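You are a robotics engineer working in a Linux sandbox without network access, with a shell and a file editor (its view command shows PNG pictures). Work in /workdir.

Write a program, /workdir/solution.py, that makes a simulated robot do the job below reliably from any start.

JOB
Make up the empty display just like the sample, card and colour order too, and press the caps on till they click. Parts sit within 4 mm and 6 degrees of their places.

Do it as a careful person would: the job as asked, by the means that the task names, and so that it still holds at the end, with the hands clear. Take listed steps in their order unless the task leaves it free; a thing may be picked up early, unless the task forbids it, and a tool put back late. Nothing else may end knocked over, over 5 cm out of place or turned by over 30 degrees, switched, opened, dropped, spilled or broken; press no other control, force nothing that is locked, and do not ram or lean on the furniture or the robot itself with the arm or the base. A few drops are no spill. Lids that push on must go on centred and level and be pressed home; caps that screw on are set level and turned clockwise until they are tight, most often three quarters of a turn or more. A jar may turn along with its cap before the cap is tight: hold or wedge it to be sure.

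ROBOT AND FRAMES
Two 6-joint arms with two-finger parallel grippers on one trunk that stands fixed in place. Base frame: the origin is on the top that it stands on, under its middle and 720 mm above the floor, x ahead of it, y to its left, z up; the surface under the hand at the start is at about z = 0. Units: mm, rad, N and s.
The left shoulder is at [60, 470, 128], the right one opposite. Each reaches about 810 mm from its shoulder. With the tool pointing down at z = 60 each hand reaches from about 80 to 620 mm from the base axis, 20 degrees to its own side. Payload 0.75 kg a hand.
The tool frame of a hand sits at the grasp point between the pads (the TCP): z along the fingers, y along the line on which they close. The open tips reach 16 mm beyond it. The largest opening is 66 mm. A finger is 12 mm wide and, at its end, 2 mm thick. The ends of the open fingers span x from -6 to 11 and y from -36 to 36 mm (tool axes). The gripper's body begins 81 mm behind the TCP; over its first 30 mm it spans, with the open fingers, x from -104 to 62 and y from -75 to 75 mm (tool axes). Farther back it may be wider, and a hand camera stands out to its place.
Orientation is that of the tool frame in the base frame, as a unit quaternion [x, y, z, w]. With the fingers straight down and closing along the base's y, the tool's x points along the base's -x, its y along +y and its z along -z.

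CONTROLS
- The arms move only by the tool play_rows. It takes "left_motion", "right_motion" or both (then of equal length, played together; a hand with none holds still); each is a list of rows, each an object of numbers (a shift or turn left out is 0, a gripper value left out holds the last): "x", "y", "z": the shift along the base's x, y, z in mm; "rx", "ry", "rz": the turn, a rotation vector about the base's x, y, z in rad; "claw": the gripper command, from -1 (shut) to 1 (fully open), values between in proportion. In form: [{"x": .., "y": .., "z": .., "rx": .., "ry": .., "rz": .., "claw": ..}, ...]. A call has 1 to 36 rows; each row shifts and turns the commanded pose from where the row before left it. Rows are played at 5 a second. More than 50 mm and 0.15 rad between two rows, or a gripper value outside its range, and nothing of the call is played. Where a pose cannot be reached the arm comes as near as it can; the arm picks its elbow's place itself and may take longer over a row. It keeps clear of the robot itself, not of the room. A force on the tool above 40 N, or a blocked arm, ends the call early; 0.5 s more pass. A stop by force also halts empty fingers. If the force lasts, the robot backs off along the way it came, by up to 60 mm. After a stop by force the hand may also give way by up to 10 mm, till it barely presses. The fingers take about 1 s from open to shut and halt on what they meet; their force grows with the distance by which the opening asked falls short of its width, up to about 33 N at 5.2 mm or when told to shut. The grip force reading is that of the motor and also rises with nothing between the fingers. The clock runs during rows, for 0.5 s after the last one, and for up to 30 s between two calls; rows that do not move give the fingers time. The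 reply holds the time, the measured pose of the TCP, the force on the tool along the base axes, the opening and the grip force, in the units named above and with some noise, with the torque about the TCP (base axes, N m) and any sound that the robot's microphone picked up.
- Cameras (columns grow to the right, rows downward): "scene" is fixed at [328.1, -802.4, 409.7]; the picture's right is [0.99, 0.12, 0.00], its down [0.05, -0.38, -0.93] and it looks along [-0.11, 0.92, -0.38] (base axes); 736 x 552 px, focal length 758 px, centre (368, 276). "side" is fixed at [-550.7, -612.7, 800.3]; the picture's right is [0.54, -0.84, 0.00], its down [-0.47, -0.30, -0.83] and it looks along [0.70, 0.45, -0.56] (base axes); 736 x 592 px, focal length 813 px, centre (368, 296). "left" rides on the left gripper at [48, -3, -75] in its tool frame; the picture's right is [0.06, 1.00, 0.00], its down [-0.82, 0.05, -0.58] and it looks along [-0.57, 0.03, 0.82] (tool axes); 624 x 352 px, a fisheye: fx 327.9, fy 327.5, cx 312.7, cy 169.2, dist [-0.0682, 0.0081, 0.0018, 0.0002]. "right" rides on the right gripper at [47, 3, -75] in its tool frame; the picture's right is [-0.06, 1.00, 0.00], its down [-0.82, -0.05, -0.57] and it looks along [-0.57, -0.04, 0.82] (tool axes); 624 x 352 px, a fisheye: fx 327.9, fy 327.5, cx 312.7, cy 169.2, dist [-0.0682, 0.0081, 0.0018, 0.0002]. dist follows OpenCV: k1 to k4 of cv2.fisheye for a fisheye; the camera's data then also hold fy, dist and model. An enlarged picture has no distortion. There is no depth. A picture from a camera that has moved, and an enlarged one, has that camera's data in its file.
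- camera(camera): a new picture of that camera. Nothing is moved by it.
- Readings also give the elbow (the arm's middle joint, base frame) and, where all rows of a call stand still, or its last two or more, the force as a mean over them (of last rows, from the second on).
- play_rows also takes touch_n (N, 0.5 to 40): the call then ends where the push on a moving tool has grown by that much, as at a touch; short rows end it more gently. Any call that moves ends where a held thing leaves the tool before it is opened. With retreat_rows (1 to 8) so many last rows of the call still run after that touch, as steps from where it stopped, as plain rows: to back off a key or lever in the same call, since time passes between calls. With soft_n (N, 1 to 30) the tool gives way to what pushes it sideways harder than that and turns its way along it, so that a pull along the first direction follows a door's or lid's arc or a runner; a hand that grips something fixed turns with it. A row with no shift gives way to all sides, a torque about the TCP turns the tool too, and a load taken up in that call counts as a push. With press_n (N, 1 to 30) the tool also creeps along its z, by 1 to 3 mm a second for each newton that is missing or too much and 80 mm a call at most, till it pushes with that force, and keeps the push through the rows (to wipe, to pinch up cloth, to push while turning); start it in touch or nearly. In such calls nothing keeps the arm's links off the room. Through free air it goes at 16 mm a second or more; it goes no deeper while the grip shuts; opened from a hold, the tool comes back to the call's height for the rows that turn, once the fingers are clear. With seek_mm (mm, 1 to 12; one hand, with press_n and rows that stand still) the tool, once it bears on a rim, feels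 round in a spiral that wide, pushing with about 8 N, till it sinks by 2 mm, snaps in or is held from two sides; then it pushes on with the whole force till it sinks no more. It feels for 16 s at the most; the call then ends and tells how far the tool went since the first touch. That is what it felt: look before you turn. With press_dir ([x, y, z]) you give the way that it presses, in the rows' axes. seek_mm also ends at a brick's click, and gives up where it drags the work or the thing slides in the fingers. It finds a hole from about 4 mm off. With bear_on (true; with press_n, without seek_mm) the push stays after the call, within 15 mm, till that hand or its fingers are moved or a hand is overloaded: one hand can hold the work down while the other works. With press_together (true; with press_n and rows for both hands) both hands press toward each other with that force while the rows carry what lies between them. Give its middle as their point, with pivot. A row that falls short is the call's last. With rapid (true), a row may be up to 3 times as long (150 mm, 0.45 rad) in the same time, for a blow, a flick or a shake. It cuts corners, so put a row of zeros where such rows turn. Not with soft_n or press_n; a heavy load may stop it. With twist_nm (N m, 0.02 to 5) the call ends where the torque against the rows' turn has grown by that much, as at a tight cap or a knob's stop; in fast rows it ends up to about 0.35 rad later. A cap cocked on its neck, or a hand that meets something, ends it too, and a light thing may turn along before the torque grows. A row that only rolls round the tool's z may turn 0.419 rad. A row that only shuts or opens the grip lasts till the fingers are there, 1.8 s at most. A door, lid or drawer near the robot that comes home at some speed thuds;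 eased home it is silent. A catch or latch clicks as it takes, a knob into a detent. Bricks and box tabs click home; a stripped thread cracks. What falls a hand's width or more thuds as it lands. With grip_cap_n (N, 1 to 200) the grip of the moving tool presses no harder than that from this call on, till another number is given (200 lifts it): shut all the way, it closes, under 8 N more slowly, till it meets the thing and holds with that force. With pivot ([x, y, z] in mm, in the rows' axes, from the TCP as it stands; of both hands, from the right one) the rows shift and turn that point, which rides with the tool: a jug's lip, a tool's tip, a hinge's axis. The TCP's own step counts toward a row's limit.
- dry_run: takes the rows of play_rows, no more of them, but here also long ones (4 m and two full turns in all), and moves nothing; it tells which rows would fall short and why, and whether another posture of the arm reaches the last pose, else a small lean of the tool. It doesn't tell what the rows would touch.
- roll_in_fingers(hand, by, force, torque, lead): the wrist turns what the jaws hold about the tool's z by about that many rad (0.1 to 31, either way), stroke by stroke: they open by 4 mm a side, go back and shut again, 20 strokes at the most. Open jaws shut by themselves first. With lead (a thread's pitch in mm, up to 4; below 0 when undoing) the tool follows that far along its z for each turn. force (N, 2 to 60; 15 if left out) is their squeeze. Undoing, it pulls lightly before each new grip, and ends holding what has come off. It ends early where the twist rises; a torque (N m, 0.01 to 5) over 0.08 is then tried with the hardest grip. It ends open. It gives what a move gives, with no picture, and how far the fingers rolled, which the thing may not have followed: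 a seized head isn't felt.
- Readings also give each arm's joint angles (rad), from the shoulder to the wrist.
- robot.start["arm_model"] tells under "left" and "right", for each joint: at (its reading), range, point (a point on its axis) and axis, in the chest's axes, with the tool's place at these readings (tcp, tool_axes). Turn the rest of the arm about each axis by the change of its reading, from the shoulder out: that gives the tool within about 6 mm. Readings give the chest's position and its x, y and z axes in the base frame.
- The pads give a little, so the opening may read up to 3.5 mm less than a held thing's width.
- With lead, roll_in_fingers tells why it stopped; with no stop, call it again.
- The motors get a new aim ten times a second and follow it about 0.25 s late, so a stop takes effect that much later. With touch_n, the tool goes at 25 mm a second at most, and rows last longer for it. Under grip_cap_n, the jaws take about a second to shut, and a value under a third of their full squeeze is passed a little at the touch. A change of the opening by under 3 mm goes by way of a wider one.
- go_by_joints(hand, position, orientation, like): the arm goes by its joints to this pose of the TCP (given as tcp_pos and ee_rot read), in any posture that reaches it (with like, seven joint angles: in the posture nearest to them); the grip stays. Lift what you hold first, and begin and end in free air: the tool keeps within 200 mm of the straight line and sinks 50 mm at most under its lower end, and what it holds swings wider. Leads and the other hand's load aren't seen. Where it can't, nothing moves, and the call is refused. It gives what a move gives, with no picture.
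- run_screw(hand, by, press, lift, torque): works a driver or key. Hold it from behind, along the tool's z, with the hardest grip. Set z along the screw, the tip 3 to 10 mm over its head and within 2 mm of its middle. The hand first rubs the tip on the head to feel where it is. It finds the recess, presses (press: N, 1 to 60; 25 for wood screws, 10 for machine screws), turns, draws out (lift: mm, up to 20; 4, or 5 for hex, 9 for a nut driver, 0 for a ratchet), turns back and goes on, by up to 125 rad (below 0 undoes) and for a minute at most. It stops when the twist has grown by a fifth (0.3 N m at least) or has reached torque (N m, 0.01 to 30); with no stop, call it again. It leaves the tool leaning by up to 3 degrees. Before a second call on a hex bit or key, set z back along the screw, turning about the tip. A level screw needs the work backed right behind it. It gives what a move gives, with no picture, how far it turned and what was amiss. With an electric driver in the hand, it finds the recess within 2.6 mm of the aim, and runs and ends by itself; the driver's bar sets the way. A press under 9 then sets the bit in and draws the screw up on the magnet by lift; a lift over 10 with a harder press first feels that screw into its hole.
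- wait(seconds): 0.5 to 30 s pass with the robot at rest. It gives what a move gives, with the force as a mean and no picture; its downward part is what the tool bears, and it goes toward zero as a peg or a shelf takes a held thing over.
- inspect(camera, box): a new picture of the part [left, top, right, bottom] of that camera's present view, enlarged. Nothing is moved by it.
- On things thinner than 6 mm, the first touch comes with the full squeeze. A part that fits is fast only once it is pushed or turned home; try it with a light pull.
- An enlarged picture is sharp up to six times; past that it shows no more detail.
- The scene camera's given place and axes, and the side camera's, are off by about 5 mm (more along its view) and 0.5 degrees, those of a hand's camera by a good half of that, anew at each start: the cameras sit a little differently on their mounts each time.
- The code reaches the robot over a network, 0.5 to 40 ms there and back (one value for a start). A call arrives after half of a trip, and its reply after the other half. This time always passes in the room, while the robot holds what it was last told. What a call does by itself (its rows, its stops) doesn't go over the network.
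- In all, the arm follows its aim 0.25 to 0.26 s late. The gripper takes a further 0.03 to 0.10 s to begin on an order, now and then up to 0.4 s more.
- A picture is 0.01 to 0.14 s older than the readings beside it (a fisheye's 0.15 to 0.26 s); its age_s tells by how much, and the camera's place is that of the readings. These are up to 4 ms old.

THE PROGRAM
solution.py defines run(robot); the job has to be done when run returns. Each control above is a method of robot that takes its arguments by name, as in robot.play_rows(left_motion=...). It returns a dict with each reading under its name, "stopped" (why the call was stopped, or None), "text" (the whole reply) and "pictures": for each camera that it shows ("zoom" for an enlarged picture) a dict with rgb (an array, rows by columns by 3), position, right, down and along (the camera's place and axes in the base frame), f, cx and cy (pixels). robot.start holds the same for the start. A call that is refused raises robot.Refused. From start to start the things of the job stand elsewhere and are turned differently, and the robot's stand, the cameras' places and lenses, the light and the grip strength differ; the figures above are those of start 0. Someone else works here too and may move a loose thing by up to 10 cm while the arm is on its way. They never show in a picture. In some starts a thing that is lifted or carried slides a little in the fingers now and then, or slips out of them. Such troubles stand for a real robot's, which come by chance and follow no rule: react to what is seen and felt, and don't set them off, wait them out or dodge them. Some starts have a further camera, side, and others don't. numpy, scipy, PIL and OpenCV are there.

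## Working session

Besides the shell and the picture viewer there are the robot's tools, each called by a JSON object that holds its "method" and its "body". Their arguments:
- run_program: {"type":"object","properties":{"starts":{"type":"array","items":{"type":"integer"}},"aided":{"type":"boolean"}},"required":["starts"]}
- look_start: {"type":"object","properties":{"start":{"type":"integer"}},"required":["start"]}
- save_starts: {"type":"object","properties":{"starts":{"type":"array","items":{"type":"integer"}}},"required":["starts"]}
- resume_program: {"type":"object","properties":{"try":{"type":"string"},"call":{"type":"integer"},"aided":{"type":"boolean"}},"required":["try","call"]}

Start 0 reads:
time: 0.0
left_tcp_pos: [290.6, -6.7, 207.0]
left_ee_rot: [0.0, 1.0, 0.019, -0.01]
left_ft_force: [-1.1, -0.1, 0.2]
left_ft_torque: [0.15, 0.1, 0.03]
left_opening: 66.0
left_grip_force: 0.0
left_joint angles: [1.121, 0.904, 0.0, 0.182, 0.002, 2.098, 1.119]
left_elbow: [180.4, 221.8, 267.7]
right_tcp_pos: [281.8, -309.7, 329.4]
right_ee_rot: [-0.001, 1.0, -0.003, -0.003]
right_ft_force: [0.4, -0.3, -0.2]
right_ft_torque: [-0.02, -0.01, 0.0]
right_opening: 65.9
right_grip_force: 0.1
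right_joint angles: [0.627, -0.227, 0.0, 1.473, -0.002, 1.902, 0.625]
right_elbow: [53.3, -476.4, 434.8]
chest position: [0.1, -0.1, 127.8]
chest axes: [[1.0, 0.0, 0.0], [0.0, 1.0, 0.0], [0.0, 0.0, 1.0]]
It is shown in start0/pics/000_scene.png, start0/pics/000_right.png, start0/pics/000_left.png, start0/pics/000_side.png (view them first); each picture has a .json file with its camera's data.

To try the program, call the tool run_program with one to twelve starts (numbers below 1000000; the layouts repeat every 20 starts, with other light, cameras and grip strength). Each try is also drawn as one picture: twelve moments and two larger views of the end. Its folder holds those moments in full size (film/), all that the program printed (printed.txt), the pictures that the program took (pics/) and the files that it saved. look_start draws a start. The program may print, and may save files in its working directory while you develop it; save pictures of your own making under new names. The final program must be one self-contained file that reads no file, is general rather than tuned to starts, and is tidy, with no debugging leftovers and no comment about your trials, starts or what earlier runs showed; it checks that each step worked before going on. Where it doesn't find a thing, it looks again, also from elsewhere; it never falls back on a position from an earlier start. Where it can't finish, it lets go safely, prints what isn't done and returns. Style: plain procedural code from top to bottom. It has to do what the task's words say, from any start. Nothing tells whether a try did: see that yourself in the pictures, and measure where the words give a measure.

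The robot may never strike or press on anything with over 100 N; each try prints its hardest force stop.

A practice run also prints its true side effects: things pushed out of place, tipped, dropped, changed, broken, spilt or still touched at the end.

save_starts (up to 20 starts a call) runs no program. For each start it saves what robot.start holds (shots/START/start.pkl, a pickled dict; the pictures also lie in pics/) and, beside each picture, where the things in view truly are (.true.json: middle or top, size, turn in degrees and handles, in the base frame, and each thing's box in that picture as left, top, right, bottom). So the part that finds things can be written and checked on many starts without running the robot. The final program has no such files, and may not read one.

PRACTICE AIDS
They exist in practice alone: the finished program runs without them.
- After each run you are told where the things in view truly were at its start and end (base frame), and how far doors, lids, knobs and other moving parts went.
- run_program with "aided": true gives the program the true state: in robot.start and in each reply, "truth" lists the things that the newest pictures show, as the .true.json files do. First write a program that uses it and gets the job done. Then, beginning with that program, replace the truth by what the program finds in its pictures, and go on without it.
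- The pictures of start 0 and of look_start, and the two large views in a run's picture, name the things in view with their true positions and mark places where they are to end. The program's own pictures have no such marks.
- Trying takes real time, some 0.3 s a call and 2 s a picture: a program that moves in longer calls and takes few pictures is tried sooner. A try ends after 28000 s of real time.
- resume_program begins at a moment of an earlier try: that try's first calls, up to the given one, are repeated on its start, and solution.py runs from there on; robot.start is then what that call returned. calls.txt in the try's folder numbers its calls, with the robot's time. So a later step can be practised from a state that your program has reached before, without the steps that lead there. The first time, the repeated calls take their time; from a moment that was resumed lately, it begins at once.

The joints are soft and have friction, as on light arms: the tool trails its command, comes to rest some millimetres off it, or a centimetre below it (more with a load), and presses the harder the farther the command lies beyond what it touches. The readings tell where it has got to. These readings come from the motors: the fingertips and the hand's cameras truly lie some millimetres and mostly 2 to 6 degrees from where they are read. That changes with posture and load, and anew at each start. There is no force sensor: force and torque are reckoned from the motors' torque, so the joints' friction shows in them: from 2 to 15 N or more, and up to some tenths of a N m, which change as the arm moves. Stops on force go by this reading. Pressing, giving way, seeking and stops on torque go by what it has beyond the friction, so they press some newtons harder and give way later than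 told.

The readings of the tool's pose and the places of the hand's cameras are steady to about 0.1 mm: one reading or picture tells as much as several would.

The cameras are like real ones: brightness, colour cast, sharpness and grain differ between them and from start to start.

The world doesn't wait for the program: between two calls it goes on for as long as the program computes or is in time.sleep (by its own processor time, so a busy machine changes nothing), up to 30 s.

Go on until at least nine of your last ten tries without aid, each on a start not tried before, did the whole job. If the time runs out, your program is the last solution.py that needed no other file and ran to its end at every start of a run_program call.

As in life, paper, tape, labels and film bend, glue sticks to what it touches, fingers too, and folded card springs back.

```bash
cd /workdir; ls -laR . | head -60; cat start0/pics/*.json | head -150
```

```text
.:
total 16
drwxr-xr-x  4 agent agent 4096 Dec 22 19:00 .
drwxr-xr-x 22 root  root  4096 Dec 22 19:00 ..
drwxr-xr-x  2 agent agent 4096 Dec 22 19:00 pics
drwxr-xr-x  3 agent agent 4096 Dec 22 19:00 start0

./pics:
total 8
drwxr-xr-x 2 agent agent 4096 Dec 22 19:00 .
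drwxr-xr-x 4 agent agent 4096 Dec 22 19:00 ..

./start0:
total 12
drwxr-xr-x 3 agent agent 4096 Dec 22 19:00 .
drwxr-xr-x 4 agent agent 4096 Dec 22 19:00 ..
drwxr-xr-x 2 agent agent 4096 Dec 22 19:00 pics

./start0/pics:
total 1688
drwxr-xr-x 2 agent agent   4096 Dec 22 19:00 .
drwxr-xr-x 3 agent agent   4096 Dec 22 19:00 ..
-rw-r--r-- 1 agent agent    270 Jan  1  1970 000_left.json
-rw-r--r-- 1 agent agent 289479 Jan  1  1970 000_left.png
-rw-r--r-- 1 agent agent    273 Jan  1  1970 000_right.json
-rw-r--r-- 1 agent agent 262337 Jan  1  1970 000_right.png
-rw-r--r-- 1 agent agent    195 Jan  1  1970 000_scene.json
-rw-r--r-- 1 agent agent 553813 Jan  1  1970 000_scene.png
-rw-r--r-- 1 agent agent    195 Jan  1  1970 000_side.json
-rw-r--r-- 1 agent agent 586814 Jan  1  1970 000_side.png
{"position": [244.9, -13.2, 283.2], "right": [-0.0575, 0.9976, 0.039], "down": [0.8271, 0.0256, 0.5615], "along": [0.5591, 0.0646, -0.8265], "f": 327.9, "cx": 312.7, "cy": 169.2, "fy": 327.5, "dist": [-0.0682, 0.0081, 0.0018, 0.0002], "model": "fisheye", "age_s": 0.204}{"position": [234.4, -307.3, 404.7], "right": [0.0594, 0.9982, -0.0061], "down": [0.8197, -0.0453, 0.571], "along": [0.5697, -0.0389, -0.8209], "f": 327.9, "cx": 312.7, "cy": 169.2, "fy": 327.5, "dist": [-0.0682, 0.0081, 0.0018, 0.0002], "model": "fisheye", "age_s": 0.165}{"position": [328.1, -802.4, 409.7], "right": [0.9929, 0.1192, 0.0], "down": [0.0451, -0.3755, -0.9257], "along": [-0.1103, 0.9191, -0.3782], "f": 758.3, "cx": 368.0, "cy": 276.0, "age_s": 0.092}{"position": [-550.7, -612.7, 800.3], "right": [0.5416, -0.8406, 0.0], "down": [-0.4678, -0.3014, -0.8309], "along": [0.6985, 0.45, -0.5564], "f": 813.3, "cx": 368.0, "cy": 296.0, "age_s": 0.072}
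```

View /workdir/start0/pics/000_scene.png

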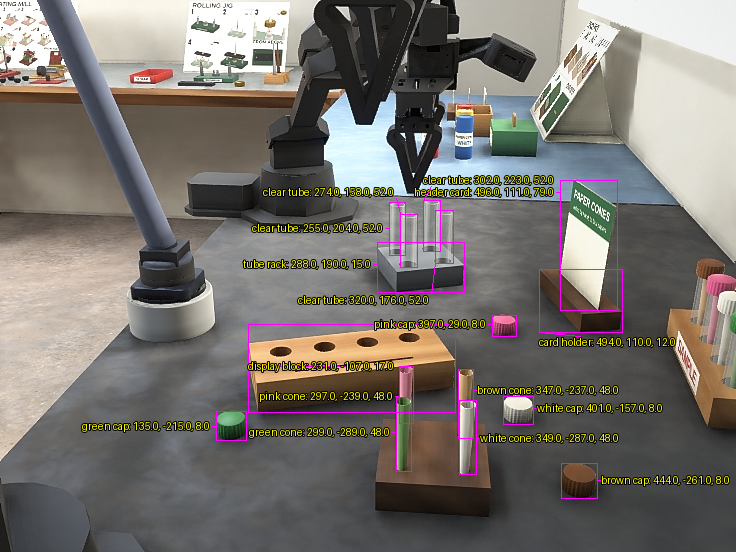

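View /workdir/start0/pics/000_right.png

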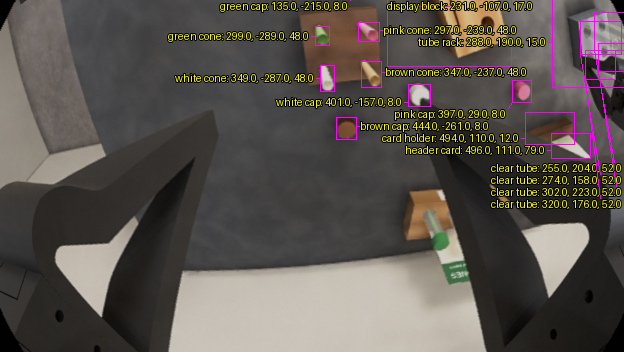

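View /workdir/start0/pics/000_left.png

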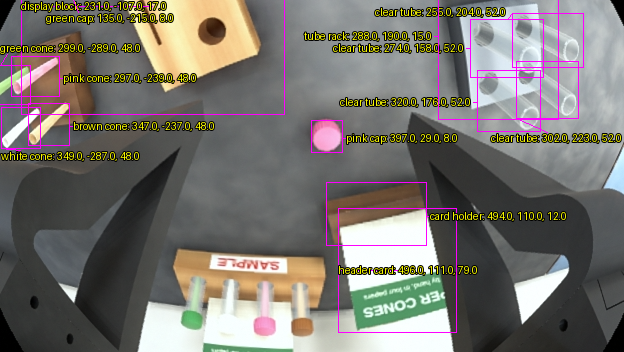

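View /workdir/start0/pics/000_side.png

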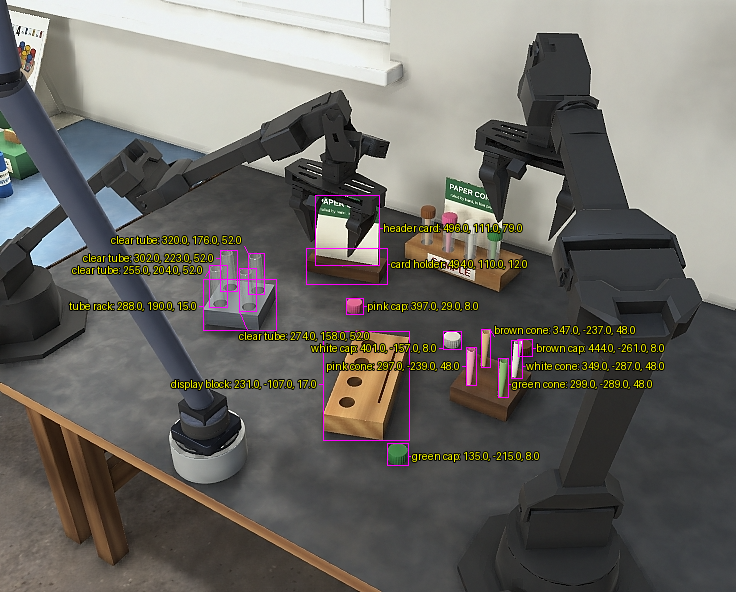

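{"method": "save_starts", "body": {"starts": [0,1,2,3,4,5,6,7,8,9,10,11,12,13,14,15,16,17,18,19]}}

```text
shots/0: start.pkl, pics/000_scene.true.json, pics/000_right.true.json, pics/000_left.true.json, pics/000_side.true.json
shots/1: start.pkl, pics/000_scene.true.json, pics/000_right.true.json, pics/000_left.true.json, pics/000_side.true.json
shots/2: start.pkl, pics/000_scene.true.json, pics/000_right.true.json, pics/000_left.true.json, pics/000_side.true.json
shots/3: start.pkl, pics/000_scene.true.json, pics/000_right.true.json, pics/000_left.true.json, pics/000_side.true.json
shots/4: start.pkl, pics/000_scene.true.json, pics/000_right.true.json, pics/000_left.true.json, pics/000_side.true.json
shots/5: start.pkl, pics/000_scene.true.json, pics/000_right.true.json, pics/000_left.true.json, pics/000_side.true.json
shots/6: start.pkl, pics/000_scene.true.json, pics/000_right.true.json, pics/000_left.true.json, pics/000_side.true.json
shots/7: start.pkl, pics/000_scene.true.json, pics/000_right.true.json, pics/000_left.true.json, pics/000_side.true.json
shots/8: start.pkl, pics/000_scene.true.json, pics/000_right.true.json, pics/000_left.true.json, pics/000_side.true.json
shots/9: start.pkl, pics/000_scene.true.json, pics/000_right.true.json, pics/000_left.true.json, pics/000_side.true.json
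shots/10: start.pkl, pics/000_scene.true.json, pics/000_right.true.json, pics/000_left.true.json, pics/000_side.true.json
shots/11: start.pkl, pics/000_scene.true.json, pics/000_right.true.json, pics/000_left.true.json, pics/000_side.true.json
shots/12: start.pkl, pics/000_scene.true.json, pics/000_right.true.json, pics/000_left.true.json, pics/000_side.true.json
shots/13: start.pkl, pics/000_scene.true.json, pics/000_right.true.json, pics/000_left.true.json, pics/000_side.true.json
shots/14: start.pkl, pics/000_scene.true.json, pics/000_right.true.json, pics/000_left.true.json, pics/000_side.true.json
shots/15: start.pkl, pics/000_scene.true.json, pics/000_right.true.json, pics/000_left.true.json, pics/000_side.true.json
shots/16: start.pkl, pics/000_scene.true.json, pics/000_right.true.json, pics/000_left.true.json, pics/000_side.true.json
shots/17: start.pkl, pics/000_scene.true.json, pics/000_right.true.json, pics/000_left.true.json, pics/000_side.true.json
shots/18: start.pkl, pics/000_scene.true.json, pics/000_right.true.json, pics/000_left.true.json, pics/000_side.true.json
shots/19: start.pkl, pics/000_scene.true.json, pics/000_right.true.json, pics/000_left.true.json, pics/000_side.true.json
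```

```bash
cd /workdir; ls -R shots | head -40; nproc; free -g; python3 -c "import cv2, scipy, numpy, sys; print(cv2.__version__, scipy.__version__, numpy.__version__, sys.version)"; pip list 2>/dev/null
```

```text
shots:
0
1
10
11
12
13
14
15
16
17
18
19
2
3
4
5
6
7
8
9

shots/0:
pics
start.pkl

shots/0/pics:
000_left.json
000_left.png
000_left.true.json
000_right.json
000_right.png
000_right.true.json
000_scene.json
000_scene.png
000_scene.true.json
000_side.json
000_side.png
000_side.true.json

2
               total        used        free      shared  buff/cache   available
Mem:               3           0           3           0           0           3
Swap:              0           0           0
4.12.0 1.16.1 2.3.5 3.13.15 (main, Aug  5 2026, 12:25:43) [GCC 15.3.0]
```

```bash
cd /workdir; cat shots/0/pics/000_scene.true.json; echo; cat shots/0/pics/000_left.true.json; echo; python3 -c "
import pickle
s=pickle.load(open('shots/0/start.pkl','rb'))
for k,v in s.items():
    if k=='pictures':
        for c,p in v.items(): print(c,{a:(b if a!='rgb' else b.shape) for a,b in p.items()})
    else: print(k,':',v)
"
```

```text
{"time_s": 0.0, "things": [{"name": "display block", "centre": [231.0, -107.0, 17.0], "size": [200.0, 85.0, 34.0], "yaw": -160.0, "tilt": 0, "foot_top_z": [0.0, 34.0], "box": [248, 324, 455, 412]}, {"name": "header card", "centre": [496.0, 111.0, 79.0], "size": [120.0, 2.0, 145.0], "yaw": -75.0, "tilt": 2, "foot_top_z": [6.0, 151.0], "box": [560, 180, 617, 310]}, {"name": "clear tube", "centre": [255.0, 204.0, 52.0], "size": [22.0, 22.0, 94.0], "yaw": -68.0, "tilt": 0, "foot_top_z": [5.0, 99.0], "box": [389, 202, 405, 255]}, {"name": "brown cone", "centre": [347.0, -237.0, 48.0], "size": [12.0, 12.0, 84.0], "yaw": -88.0, "tilt": 0, "foot_top_z":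 [6.0, 90.0], "box": [458, 369, 473, 438]}, {"name": "clear tube", "centre": [274.0, 158.0, 52.0], "size": [22.0, 22.0, 94.0], "yaw": -68.0, "tilt": 0, "foot_top_z": [5.0, 99.0], "box": [400, 214, 417, 267]}, {"name": "pink cone", "centre": [297.0, -239.0, 48.0], "size": [12.0, 12.0, 84.0], "yaw": -88.0, "tilt": 0, "foot_top_z": [6.0, 90.0], "box": [399, 366, 413, 423]}, {"name": "clear tube", "centre": [302.0, 223.0, 52.0], "size": [22.0, 22.0, 94.0], "yaw": -68.0, "tilt": 0, "foot_top_z": [5.0, 99.0], "box": [423, 200, 440, 251]}, {"name": "white cone", "centre": [349.0, -287.0, 48.0], "size": [12.0, 12.0, 84.0], "yaw": -88.0, "tilt": 0, "foot_top_z": [6.0, 90.0], "box": [459, 400, 476, 474]}, {"name": "clear tube", "centre": [320.0, 176.0, 52.0], "size": [22.0, 22.0, 94.0], "yaw": -68.0, "tilt": 0, "foot_top_z": [5.0, 99.0], "box": [435, 210, 453, 263]}, {"name": "green cone", "centre": [299.0, -289.0, 48.0], "size": [12.0, 12.0, 84.0], "yaw": -88.0, "tilt": 0, "foot_top_z": [6.0, 90.0], "box": [396, 397, 411, 471]}, {"name": "brown cap", "centre": [444.0, -261.0, 8.0], "size": [26.0, 26.0, 16.0], "yaw": -12.0, "tilt": 0, "foot_top_z": [0.0, 16.0], "box": [561, 463, 597, 498]}, {"name": "pink cap", "centre": [397.0, 29.0, 8.0], "size": [26.0, 26.0, 16.0], "yaw": 20.0, "tilt": 0, "foot_top_z": [0.0, 16.0], "box": [492, 315, 516, 336]}, {"name": "white cap", "centre": [401.0, -157.0, 8.0], "size": [26.0, 26.0, 16.0], "yaw": 87.0, "tilt": 0, "foot_top_z": [0.0, 16.0], "box": [503, 396, 533, 424]}, {"name": "green cap", "centre": [135.0, -215.0, 8.0], "size": [26.0, 26.0, 16.0], "yaw": 154.0, "tilt": 0, "foot_top_z": [0.0, 16.0], "box": [216, 411, 246, 440]}, {"name": "tube rack", "centre": [288.0, 190.0, 15.0], "size": [95.0, 95.0, 30.0], "yaw": -68.0, "tilt": 0, "foot_top_z":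 [0.0, 30.0], "box": [377, 242, 464, 292]}, {"name": "card holder", "centre": [494.0, 110.0, 12.0], "size": [140.0, 50.0, 24.0], "yaw": -75.0, "tilt": 0, "foot_top_z": [0.0, 24.0], "box": [539, 269, 622, 332]}]}
{"time_s": 0.0, "things": [{"name": "display block", "centre": [231.0, -107.0, 17.0], "size": [200.0, 85.0, 34.0], "yaw": -160.0, "tilt": 0, "foot_top_z": [0.0, 34.0], "box": [21, -169, 284, 114]}, {"name": "header card", "centre": [496.0, 111.0, 79.0], "size": [120.0, 2.0, 145.0], "yaw": -75.0, "tilt": 2, "foot_top_z": [6.0, 151.0], "box": [338, 208, 456, 332]}, {"name": "clear tube", "centre": [255.0, 204.0, 52.0], "size": [22.0, 22.0, 94.0], "yaw": -68.0, "tilt": 0, "foot_top_z": [5.0, 99.0], "box": [512, 13, 583, 67]}, {"name": "brown cone", "centre": [347.0, -237.0, 48.0], "size": [12.0, 12.0, 84.0], "yaw": -88.0, "tilt": 0, "foot_top_z": [6.0, 90.0], "box": [28, 103, 69, 145]}, {"name": "clear tube", "centre": [274.0, 158.0, 52.0], "size": [22.0, 22.0, 94.0], "yaw": -68.0, "tilt": 0, "foot_top_z": [5.0, 99.0], "box": [470, 19, 543, 77]}, {"name": "pink cone", "centre": [297.0, -239.0, 48.0], "size": [12.0, 12.0, 84.0], "yaw": -88.0, "tilt": 0, "foot_top_z": [6.0, 90.0], "box": [11, 56, 59, 96]}, {"name": "clear tube", "centre": [302.0, 223.0, 52.0], "size": [22.0, 22.0, 94.0], "yaw": -68.0, "tilt": 0, "foot_top_z": [5.0, 99.0], "box": [516, 61, 578, 118]}, {"name": "white cone", "centre": [349.0, -287.0, 48.0], "size": [12.0, 12.0, 84.0], "yaw": -88.0, "tilt": 0, "foot_top_z": [6.0, 90.0], "box": [1, 107, 40, 148]}, {"name": "clear tube", "centre": [320.0, 176.0, 52.0], "size": [22.0, 22.0, 94.0], "yaw": -68.0, "tilt": 0, "foot_top_z": [5.0, 99.0], "box": [477, 70, 540, 131]}, {"name": "green cone", "centre": [299.0, -289.0, 48.0], "size": [12.0, 12.0, 84.0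], "yaw": -88.0, "tilt": 0, "foot_top_z": [6.0, 90.0], "box": [-15, 65, 30, 104]}, {"name": "brown cap", "centre": [444.0, -261.0, 8.0], "size": [26.0, 26.0, 16.0], "yaw": -12.0, "tilt": 0, "foot_top_z": [0.0, 16.0]}, {"name": "pink cap", "centre": [397.0, 29.0, 8.0], "size": [26.0, 26.0, 16.0], "yaw": 20.0, "tilt": 0, "foot_top_z": [0.0, 16.0], "box": [311, 120, 342, 152]}, {"name": "white cap", "centre": [401.0, -157.0, 8.0], "size": [26.0, 26.0, 16.0], "yaw": 87.0, "tilt": 0, "foot_top_z": [0.0, 16.0]}, {"name": "green cap", "centre": [135.0, -215.0, 8.0], "size": [26.0, 26.0, 16.0], "yaw": 154.0, "tilt": 0, "foot_top_z": [0.0, 16.0], "box": [46, -129, 111, -68]}, {"name": "tube rack", "centre": [288.0, 190.0, 15.0], "size": [95.0, 95.0, 30.0], "yaw": -68.0, "tilt": 0, "foot_top_z": [0.0, 30.0], "box": [438, -23, 558, 119]}, {"name": "card holder", "centre": [494.0, 110.0, 12.0], "size": [140.0, 50.0, 24.0], "yaw": -75.0, "tilt": 0, "foot_top_z": [0.0, 24.0], "box": [326, 182, 426, 245]}]}
stopped : None
text : time: 0.0
left_tcp_pos: [290.6, -6.7, 207.0]
left_ee_rot: [0.0, 1.0, 0.019, -0.01]
left_ft_force: [-1.1, -0.1, 0.2]
left_ft_torque: [0.15, 0.1, 0.03]
left_opening: 66.0
left_grip_force: 0.0
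left_joint angles: [1.121, 0.904, 0.0, 0.182, 0.002, 2.098, 1.119]
left_elbow: [180.4, 221.8, 267.7]
right_tcp_pos: [281.8, -309.7, 329.4]
right_ee_rot: [-0.001, 1.0, -0.003, -0.003]
right_ft_force: [0.4, -0.3, -0.2]
right_ft_torque: [-0.02, -0.01, 0.0]
right_opening: 65.9
right_grip_force: 0.1
right_joint angles: [0.627, -0.227, 0.0, 1.473, -0.002, 1.902, 0.625]
right_elbow: [53.3, -476.4, 434.8]
chest position: [0.1, -0.1, 127.8]
chest axes: [[1.0, 0.0, 0.0], [0.0, 1.0, 0.0], [0.0, 0.0, 1.0]]
time : 0.0
left_tcp_pos : [290.6, -6.7, 207.0]
left_ee_rot : [0.0, 1.0, 0.019, -0.01]
left_ft_force : [-1.1, -0.1, 0.2]
left_ft_torque : [0.15, 0.1, 0.03]
left_opening : 66.0
left_grip_force : 0.0
left_joint angles : [1.121, 0.904, 0.0, 0.182, 0.002, 2.098, 1.119]
left_elbow : [180.4, 221.8, 267.7]
right_tcp_pos : [281.8, -309.7, 329.4]
right_ee_rot : [-0.001, 1.0, -0.003, -0.003]
right_ft_force : [0.4, -0.3, -0.2]
right_ft_torque : [-0.02, -0.01, 0.0]
right_opening : 65.9
right_grip_force : 0.1
right_joint angles : [0.627, -0.227, 0.0, 1.473, -0.002, 1.902, 0.625]
right_elbow : [53.3, -476.4, 434.8]
chest position : [0.1, -0.1, 127.8]
chest axes : [[1.0, 0.0, 0.0], [0.0, 1.0, 0.0], [0.0, 0.0, 1.0]]
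scene {'position': array([ 328.1, -802.4,  409.7]), 'right': array([0.9929, 0.1192, 0.    ]), 'down': array([ 0.0451, -0.3755, -0.9257]), 'along': array([-0.1103,  0.9191, -0.3782]), 'f': 758.3, 'cx': 368.0, 'cy': 276.0, 'age_s': 0.092, 'rgb': (552, 736, 3)}
right {'position': array([ 234.4, -307.3,  404.7]), 'right': array([ 0.0594,  0.9982, -0.0061]), 'down': array([ 0.8197, -0.0453,  0.571 ]), 'along': array([ 0.5697, -0.0389, -0.8209]), 'f': 327.9, 'cx': 312.7, 'cy': 169.2, 'fy': 327.5, 'dist': array([-0.0682,  0.0081,  0.0018,  0.0002]), 'model': 'fisheye', 'age_s': 0.165, 'rgb': (352, 624, 3)}
left {'position': array([244.9, -13.2, 283.2]), 'right': array([-0.0575,  0.9976,  0.039 ]), 'down': array([0.8271, 0.0256, 0.5615]), 'along': array([ 0.5591,  0.0646, -0.8265]), 'f': 327.9, 'cx': 312.7, 'cy': 169.2, 'fy': 327.5, 'dist': array([-0.0682,  0.0081,  0.0018,  0.0002]), 'model': 'fisheye', 'age_s': 0.204, 'rgb': (352, 624, 3)}
side {'position': array([-550.7, -612.7,  800.3]), 'right': array([ 0.5416, -0.8406,  0.    ]), 'down': array([-0.4678, -0.3014, -0.8309]), 'along': array([ 0.6985,  0.45  , -0.5564]), 'f': 813.3, 'cx': 368.0, 'cy': 296.0, 'age_s': 0.072, 'rgb': (592, 736, 3)}
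arm_model : {'left': {'at': [1.12015, 0.90443, 0.0, 0.18151, 0.00122, 2.09858, 1.11911], 'range': [[-3.05433, 3.05433], [-1.81514, 1.22173], [0.0, 0.0], [0.03491, 3.10669], [-3.05433, 3.05433], [-1.8326, 2.19911], [-3.05433, 3.05433]], 'point': [[60.0, 470.0, -48.0], [60.0, 470.0, 0.0], [60.0, 470.0, 0.0], [178.7, 224.6, 138.7], [255.8, 65.3, 231.9], [294.4, -14.3, 278.5], [292.3, -10.3, 173.8]], 'axis': [[0.0, 0.0, -1.0], [0.9002, 0.4356, 0.0], [0.0, 0.0, 0.0], [0.9002, 0.4356, 0.0], [-0.3854, 0.7964, -0.4661], [0.9004, 0.4351, -0.001], [0.0196, -0.0382, 0.9991]], 'slides': [False, False, False, False, False, False, False], 'tcp': [290.5, -6.7, 78.9], 'tool_axes': [[-0.9998, 0.0005, 0.0188], [0.0012, 0.9993, 0.0382], [-0.0188, 0.0382, -0.9991]]}, 'right': {'at': [0.62675, -0.22602, 0.0, 1.47323, -0.00122, 1.90311, 0.62413], 'range': [[-3.05433, 3.05433], [-1.81514, 1.22173], [0.0, 0.0], [0.03491, 3.10669], [-3.05433, 3.05433], [-1.8326, 2.19911], [-3.05433, 3.05433]], 'point': [[60.0, -470.0, -48.0], [60.0, -470.0, 0.0], [60.0, -470.0, 0.0], [52.5, -475.4, 305.7], [206.1, -364.2, 369.3], [282.9, -308.6, 401.1], [282.2, -309.2, 296.4]], 'axis': [[0.0, 0.0, 1.0], [-0.5865, 0.81, 0.0], [0.0, 0.0, 0.0], [-0.5865, 0.81, 0.0], [0.7679, 0.556, 0.318], [-0.5862, 0.8102, -0.0011], [-0.0065, -0.006, -1.0]], 'slides': [False, False, False, False, False, False, False], 'tcp': [281.7, -309.8, 201.4], 'tool_axes': [[-1.0, -0.0013, 0.0057], [-0.0013, 1.0, -0.006], [-0.0057, -0.006, -1.0]]}}
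```

```bash
cd /workdir; mkdir -p v; python3 -c "
from PIL import Image
for name,cam in (('sc','scene'),):
  for g in range(4):
    ims=[Image.open(f'shots/{i}/pics/000_{cam}.png') for i in range(g*6,min(20,g*6+6))]
    W=Image.new('RGB',(736*3,552*2))
    for k,im in enumerate(ims): W.paste(im,((k%3)*736,(k//3)*552))
    W.save(f'v/{name}{g}.png')
"
```

```text
(no output)
```

View /workdir/v/sc0.png

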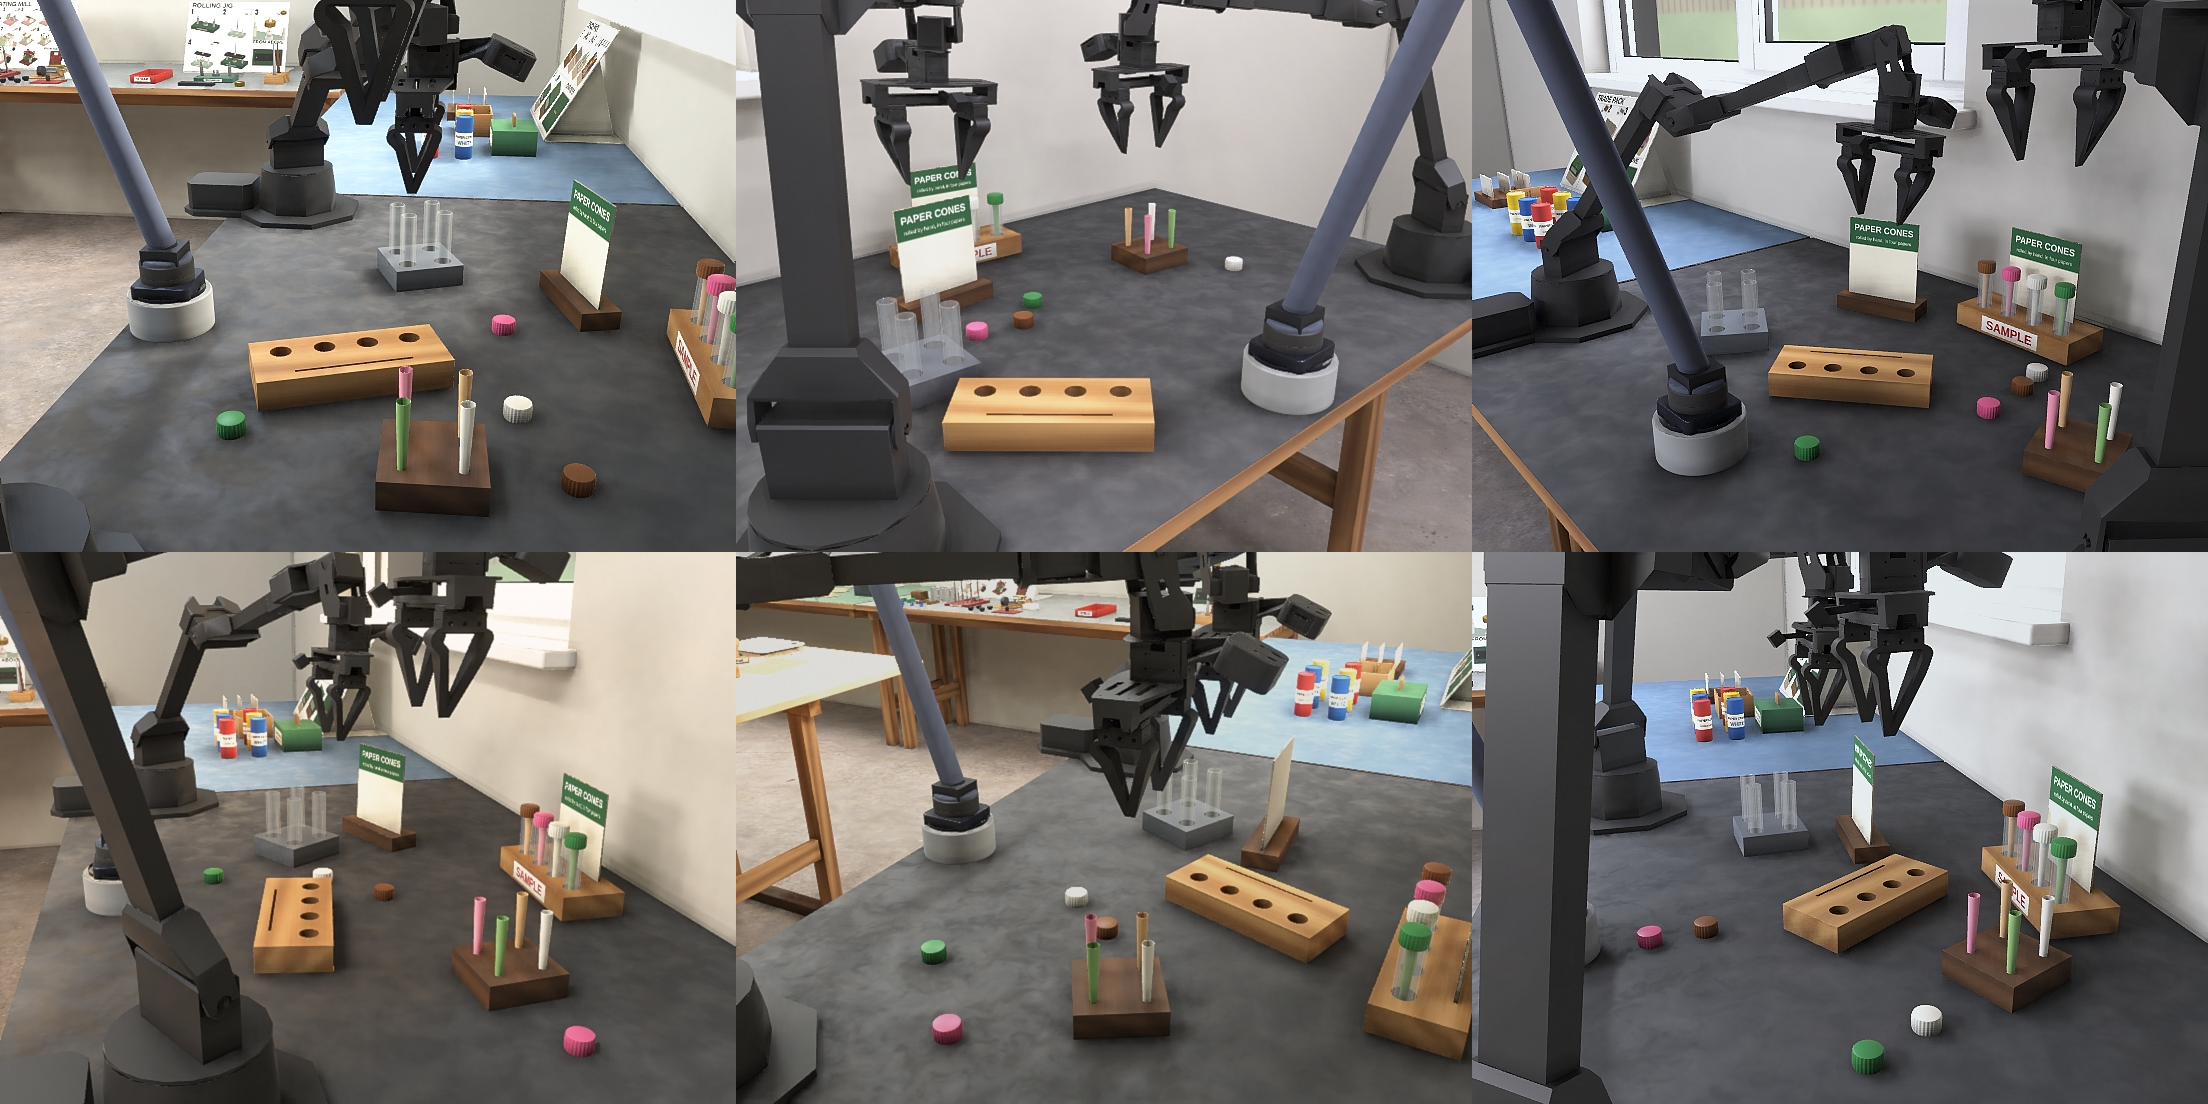

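View /workdir/v/sc1.png

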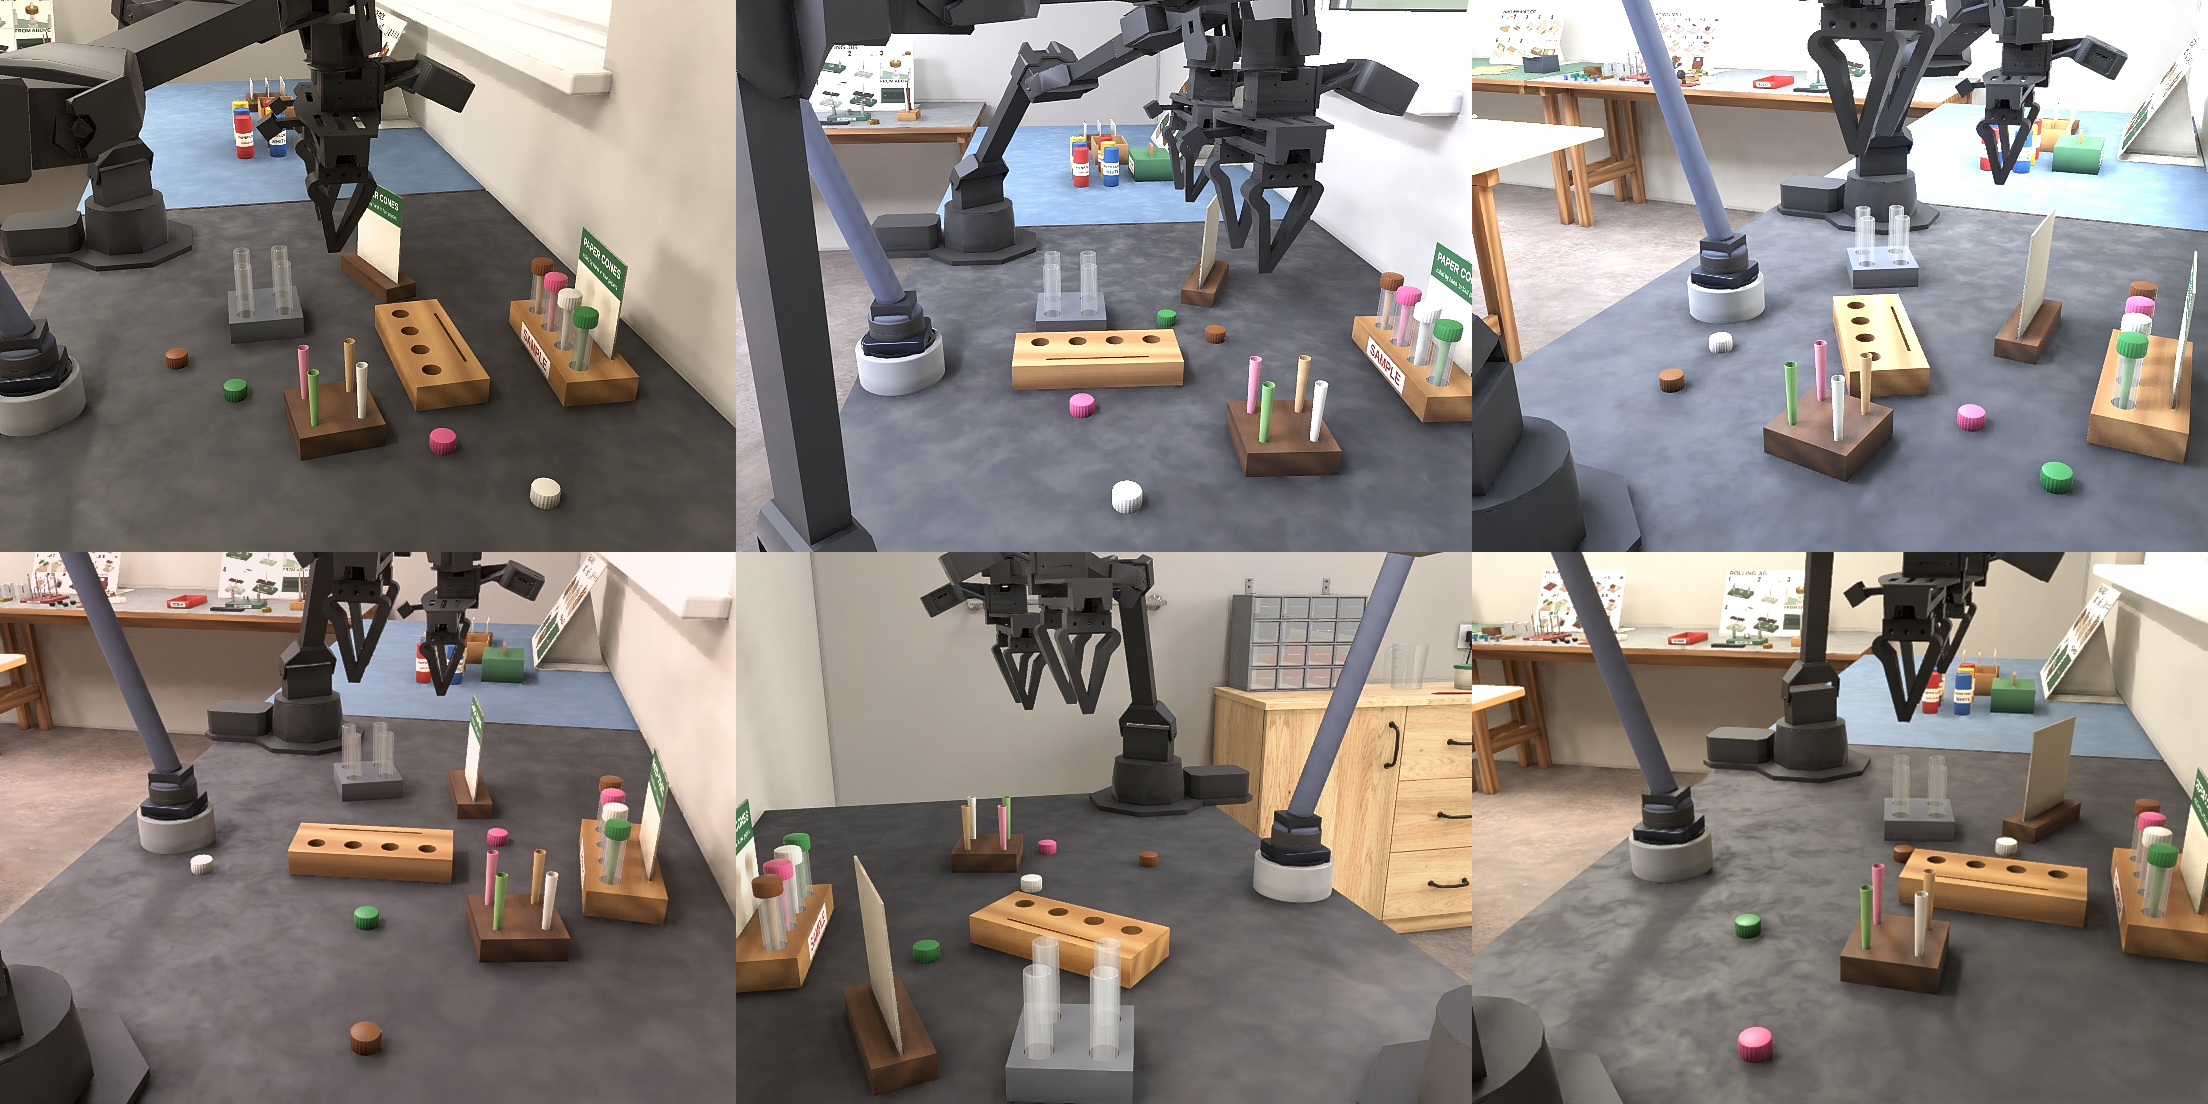

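```bash
cd /workdir; cat > truth.py <<'E'
import json,glob,pickle,numpy as np
def truth(i):
    T={}
    for f in sorted(glob.glob(f'shots/{i}/pics/*.true.json')):
        for t in json.load(open(f))['things']:
            T[(t['name'],tuple(t['centre']))]=t
    return list(T.values())
def start(i): return pickle.load(open(f'shots/{i}/start.pkl','rb'))
E
python3 -c "
from truth import *
for i in range(20):
    T=truth(i); s=start(i)
    print(i, 'L',s['left_tcp_pos'],'R',s['right_tcp_pos'], s['chest position'], list(s['pictures']), s['pictures']['scene']['position'], s['arm_model']['left']['point'][1])
    print('   ',' | '.join(f\"{t['name']} {t['centre'][0]:.0f},{t['centre'][1]:.0f} y{t['yaw']:.0f}\" for t in T if 'tube'!=t['name'][-4:] and 'cone'!=t['name'][-4:] ))
    print('   ',' | '.join(f\"{t['name']} {t['centre'][0]:.0f},{t['centre'][1]:.0f}\" for t in T if  'cone'==t['name'][-4:] ))
print({(t['name'],tuple(t['size'])) for i in range(20) for t in truth(i)})
"
```

```text
0 L [290.6, -6.7, 207.0] R [281.8, -309.7, 329.4] [0.1, -0.1, 127.8] ['scene', 'right', 'left', 'side'] [ 328.1 -802.4  409.7] [60.0, 470.0, 0.0]
    display block 231,-107 y-160 | header card 496,111 y-75 | brown cap 444,-261 y-12 | pink cap 397,29 y20 | white cap 401,-157 y87 | green cap 135,-215 y154 | tube rack 288,190 y-68 | card holder 494,110 y-75
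    brown cone 347,-237 | pink cone 297,-239 | white cone 349,-287 | green cone 299,-289
1 L [360.7, 212.1, 224.4] R [337.7, -106.5, 223.0] [-0.1, 0.1, 128.0] ['scene', 'right', 'left', 'side'] [-373.3  611.   403.4] [60.0, 470.0, 0.0]
    display block 117,238 y47 | header card 469,159 y-86 | brown cap 337,113 y105 | pink cap 349,178 y-85 | white cap 285,-268 y10 | green cap 382,64 y91 | tube rack 288,286 y-94 | cone rack 399,-189 y-96
    brown cone 426,-166 | pink cone 377,-161 | white cone 421,-216 | green cone 372,-211
2 L [289.9, 10.7, 222.0] R [273.5, -225.3, 327.5] [-0.0, -0.0, 127.8] ['scene', 'right', 'left', 'side'] [-337.9 -607.3  431.8] [60.0, 470.0, 0.0]
    display block 222,-4 y-52 | header card 444,163 y-70 | brown cap 373,-158 y-20 | pink cap 296,-163 y-107 | white cap 421,-148 y-91 | green cap 80,-84 y-90 | card holder 442,162 y-70 | tube rack 195,225 y-123
    brown cone 294,-261 | pink cone 246,-276 | white cone 309,-309 | green cone 261,-323
3 L [290.3, 6.4, 221.7] R [292.3, -346.6, 310.5] [0.1, 0.0, 128.0] ['scene', 'right', 'left', 'side'] [  49.5 -982.8  402.1] [60.0, 470.0, 0.0]
    display block 200,-156 y77 | header card 402,172 y-70 | brown cap 335,-74 y50 | pink cap 404,-457 y-62 | white cap 268,5 y-130 | green cap 118,43 y-112 | tube rack 255,130 y-60 | card holder 400,171 y-70
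    brown cone 417,-305 | pink cone 367,-307 | white cone 419,-355 | green cone 369,-357
4 L [347.5, 69.8, 221.7] R [369.3, -196.9, 223.7] [0.2, -0.1, 128.0] ['scene', 'right', 'left', 'side'] [ 613.9 -764.9  470.2] [60.0, 470.0, 0.0]
    display block 424,1 y-19 | header card 397,195 y-88 | brown cap 285,-109 y-169 | pink cap 231,-333 y-79 | white cap 221,-61 y123 | green cap 139,-236 y-114 | cone rack 356,-225 y-60 | card holder 395,195 y-88
    brown cone 365,-191 | pink cone 321,-216 | white cone 390,-235 | green cone 346,-259
5 L [327.5, 136.0, 223.2] R [322.8, -145.9, 274.9] [-0.1, -0.1, 128.1] ['scene', 'right', 'left', 'side'] [ 139.9 -764.1  399. ] [60.0, 470.0, 0.0]
    display block 358,10 y33 | header card 408,225 y-92 | brown cap 165,6 y-21 | pink cap 103,-1 y-87 | white cap 346,-225 y56 | green cap 281,-261 y33 | card holder 405,225 y-92 | tube rack 277,272 y-87
    brown cone 464,-131 | pink cone 419,-152 | white cone 485,-176 | green cone 440,-197
6 L [341.7, 93.4, 223.1] R [319.2, -153.6, 260.1] [-0.1, 0.1, 127.9] ['scene', 'right', 'left', 'side'] [ 222.  -768.3  500.4] [60.0, 470.0, 0.0]
    display block 452,16 y-88 | header card 440,253 y-72 | brown cap 149,70 y-129 | pink cap 424,-150 y116 | white cap 497,-243 y102 | green cap 217,-14 y54 | tube rack 263,154 y-90 | cone rack 318,-95 y-85
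    brown cone 341,-68 | pink cone 291,-72 | white cone 345,-118 | green cone 295,-122
7 L [352.4, 34.9, 223.0] R [342.1, -240.5, 245.8] [0.1, 0.1, 128.0] ['scene', 'right', 'left', 'side'] [ 177.3 -738.2  414.8] [60.0, 470.0, 0.0]
    display block 237,-13 y178 | header card 434,231 y-114 | brown cap 403,58 y-14 | pink cap 213,-100 y-65 | white cap 244,-253 y135 | green cap 347,114 y127 | cone rack 409,-185 y-93 | tube rack 212,120 y-93
    brown cone 435,-161 | pink cone 385,-158 | white cone 432,-211 | green cone 382,-208
8 L [352.7, 36.6, 221.7] R [323.4, -339.8, 329.3] [0.0, -0.0, 127.9] ['scene', 'right', 'left', 'side'] [ 485.5 -817.5  422.8] [60.0, 470.0, 0.0]
    display block 230,-54 y-63 | header card 394,57 y-95 | brown cap 46,-206 y84 | pink cap 367,-163 y76 | white cap 50,-106 y19 | green cap 457,-233 y153 | card holder 391,58 y-95 | sample display 525,-60 y-93
    brown cone 276,-223 | pink cone 227,-215 | white cone 268,-272 | green cone 218,-264
9 L [343.4, 87.4, 222.3] R [295.0, -196.2, 299.6] [0.1, 0.0, 128.0] ['scene', 'right', 'left', 'side'] [ 419.8 -859.2  442.2] [60.0, 470.0, 0.0]
    display block 274,-25 y4 | header card 384,210 y-80 | brown cap 327,-359 y-129 | pink cap 428,69 y84 | white cap 67,-81 y-35 | green cap 292,-167 y23 | card holder 382,209 y-80 | tube rack 219,229 y-70
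    brown cone 471,-135 | pink cone 422,-145 | white cone 482,-184 | green cone 433,-194
10 L [318.5, 156.2, 280.9] R [336.3, -111.8, 247.9] [-0.0, 0.1, 128.0] ['scene', 'right', 'left', 'side'] [457.7 851.4 367.8] [60.0, 470.0, 0.0]
    display block 320,115 y-44 | header card 504,256 y-77 | brown cap 157,-133 y-99 | pink cap 290,-219 y-174 | white cap 333,-74 y-171 | green cap 468,101 y-85 | cone rack 378,-193 y-103 | tube rack 354,325 y-106
    brown cone 408,-175 | pink cone 360,-163 | white cone 397,-223 | green cone 348,-212
11 L [317.2, 158.1, 246.9] R [318.6, -153.4, 258.5] [0.1, 0.0, 128.0] ['scene', 'right', 'left', 'side'] [ 393.  -802.8  387.2] [60.0, 470.0, 0.0]
    display block 397,-12 y175 | header card 462,238 y-119 | brown cap 283,81 y10 | pink cap 219,-329 y150 | white cap 411,132 y35 | green cap 149,-143 y-69 | tube rack 287,193 y-81 | cone rack 310,-171 y-92
    brown cone 336,-147 | pink cone 286,-145 | white cone 334,-197 | green cone 284,-195
12 L [395.7, 470.4, 204.5] R [319.3, -367.9, 326.8] [-0.0, -0.1, 128.0] ['scene', 'right', 'left', 'side'] [-445.9 -405.4  443.7] [60.0, 470.0, 0.0]
    display block 239,-225 y-5 | header card 438,126 y-100 | brown cap 331,-86 y105 | pink cap 357,-354 y-22 | white cap 401,-118 y-90 | green cap 579,-203 y85 | cone rack 429,-230 y-88 | tube rack 303,144 y-127
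    brown cone 453,-205 | pink cone 403,-206 | white cone 455,-255 | green cone 405,-256
13 L [337.9, 108.2, 256.0] R [326.2, -137.4, 223.4] [-0.1, 0.2, 128.1] ['scene', 'right', 'left', 'side'] [ 490.3 -779.1  399.3] [60.0, 470.0, 0.0]
    display block 214,11 y-17 | header card 464,225 y-85 | brown cap 315,-188 y64 | pink cap 108,-285 y89 | white cap 440,52 y43 | green cap 390,-300 y-5 | cone rack 435,-176 y-77 | tube rack 317,164 y-102
    brown cone 454,-146 | pink cone 405,-158 | white cone 465,-195 | green cone 417,-206
14 L [308.7, 174.4, 245.7] R [326.8, -136.7, 224.3] [-0.1, -0.0, 127.9] ['scene', 'right', 'left', 'side'] [ 285.1 -784.   336.5] [60.0, 470.0, 0.0]
    display block 178,68 y-82 | header card 488,288 y-71 | brown cap 490,-67 y-116 | pink cap 270,-247 y142 | white cap 462,157 y50 | green cap 82,-53 y112 | cone rack 403,-173 y-91 | tube rack 363,185 y-84
    brown cone 428,-148 | pink cone 378,-147 | white cone 427,-198 | green cone 377,-197
15 L [330.7, 127.3, 223.8] R [354.0, -223.1, 224.5] [-0.1, -0.0, 127.9] ['scene', 'right', 'left', 'side'] [  220.1 -1128.4   385.9] [60.0, 470.0, 0.0]
    display block 299,52 y-100 | header card 451,233 y-110 | brown cap 110,61 y124 | pink cap 409,55 y35 | white cap 494,-187 y123 | green cap 194,-101 y-173 | cone rack 323,-187 y-123 | card holder 449,234 y-110
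    brown cone 357,-179 | pink cone 315,-152 | white cone 330,-221 | green cone 288,-194
16 L [342.6, 92.2, 246.6] R [345.6, -235.6, 244.8] [-0.1, -0.0, 128.0] ['scene', 'right', 'left', 'side'] [ 441.4 -798.7  377.4] [60.0, 470.0, 0.0]
    display block 187,-13 y141 | header card 424,199 y-114 | brown cap 346,-91 y-133 | pink cap 324,-146 y116 | white cap 436,-141 y-68 | green cap 319,-239 y79 | cone rack 460,-250 y-125 | tube rack 272,185 y-104
    brown cone 495,-244 | pink cone 454,-215 | white cone 466,-285 | green cone 425,-256
17 L [348.6, 64.0, 221.4] R [417.7, -328.2, 224.4] [0.1, -0.3, 128.0] ['scene', 'right', 'left', 'side'] [ 344.6 -837.2  352.6] [60.0, 470.0, 0.0]
    display block 243,19 y-3 | header card 440,146 y-95 | brown cap 58,93 y-105 | pink cap 50,-87 y102 | white cap 389,-97 y169 | green cap 179,-153 y-47 | card holder 438,146 y-95 | cone rack 292,-263 y-105
    brown cone 322,-245 | pink cone 274,-233 | white cone 310,-294 | green cone 261,-281
18 L [279.5, 77.5, 269.4] R [317.4, -157.5, 223.3] [0.0, -0.1, 128.0] ['scene', 'right', 'left', 'side'] [497.1 688.5 518.1] [60.0, 470.0, 0.0]
    display block 168,14 y145 | header card 418,242 y-84 | brown cap 181,-207 y87 | pink cap 422,-48 y-98 | white cap 334,-63 y-52 | green cap 214,-318 y144 | cone rack 312,-177 y-80 | tube rack 233,219 y-74
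    brown cone 333,-148 | pink cone 283,-157 | white cone 341,-197 | green cone 292,-206
19 L [367.9, 200.1, 223.3] R [343.7, -84.8, 222.8] [-0.0, -0.1, 128.0] ['scene', 'right', 'left', 'side'] [-178.4 -619.3  370.6] [60.0, 470.0, 0.0]
    display block 299,94 y178 | header card 372,297 y-83 | brown cap 75,-134 y-89 | pink cap 114,118 y108 | white cap 328,-37 y-70 | green cap 378,-33 y18 | cone rack 299,-156 y-67 | card holder 369,296 y-83
    brown cone 312,-123 | pink cone 266,-142 | white cone 332,-169 | green cone 286,-188
{('tube rack', (95.0, 95.0, 30.0)), ('pink cone', (12.0, 12.0, 84.0)), ('card holder', (140.0, 50.0, 24.0)), ('green cap', (26.0, 26.0, 16.0)), ('green cone', (12.0, 12.0, 84.0)), ('sample display', (200.0, 85.0, 153.0)), ('clear tube', (22.0, 22.0, 94.0)), ('white cone', (12.0, 12.0, 84.0)), ('pink cap', (26.0, 26.0, 16.0)), ('brown cap', (26.0, 26.0, 16.0)), ('brown cone', (12.0, 12.0, 84.0)), ('header card', (120.0, 2.0, 145.0)), ('white cap', (26.0, 26.0, 16.0)), ('display block', (200.0, 85.0, 34.0)), ('cone rack', (90.0, 90.0, 28.0))}
```

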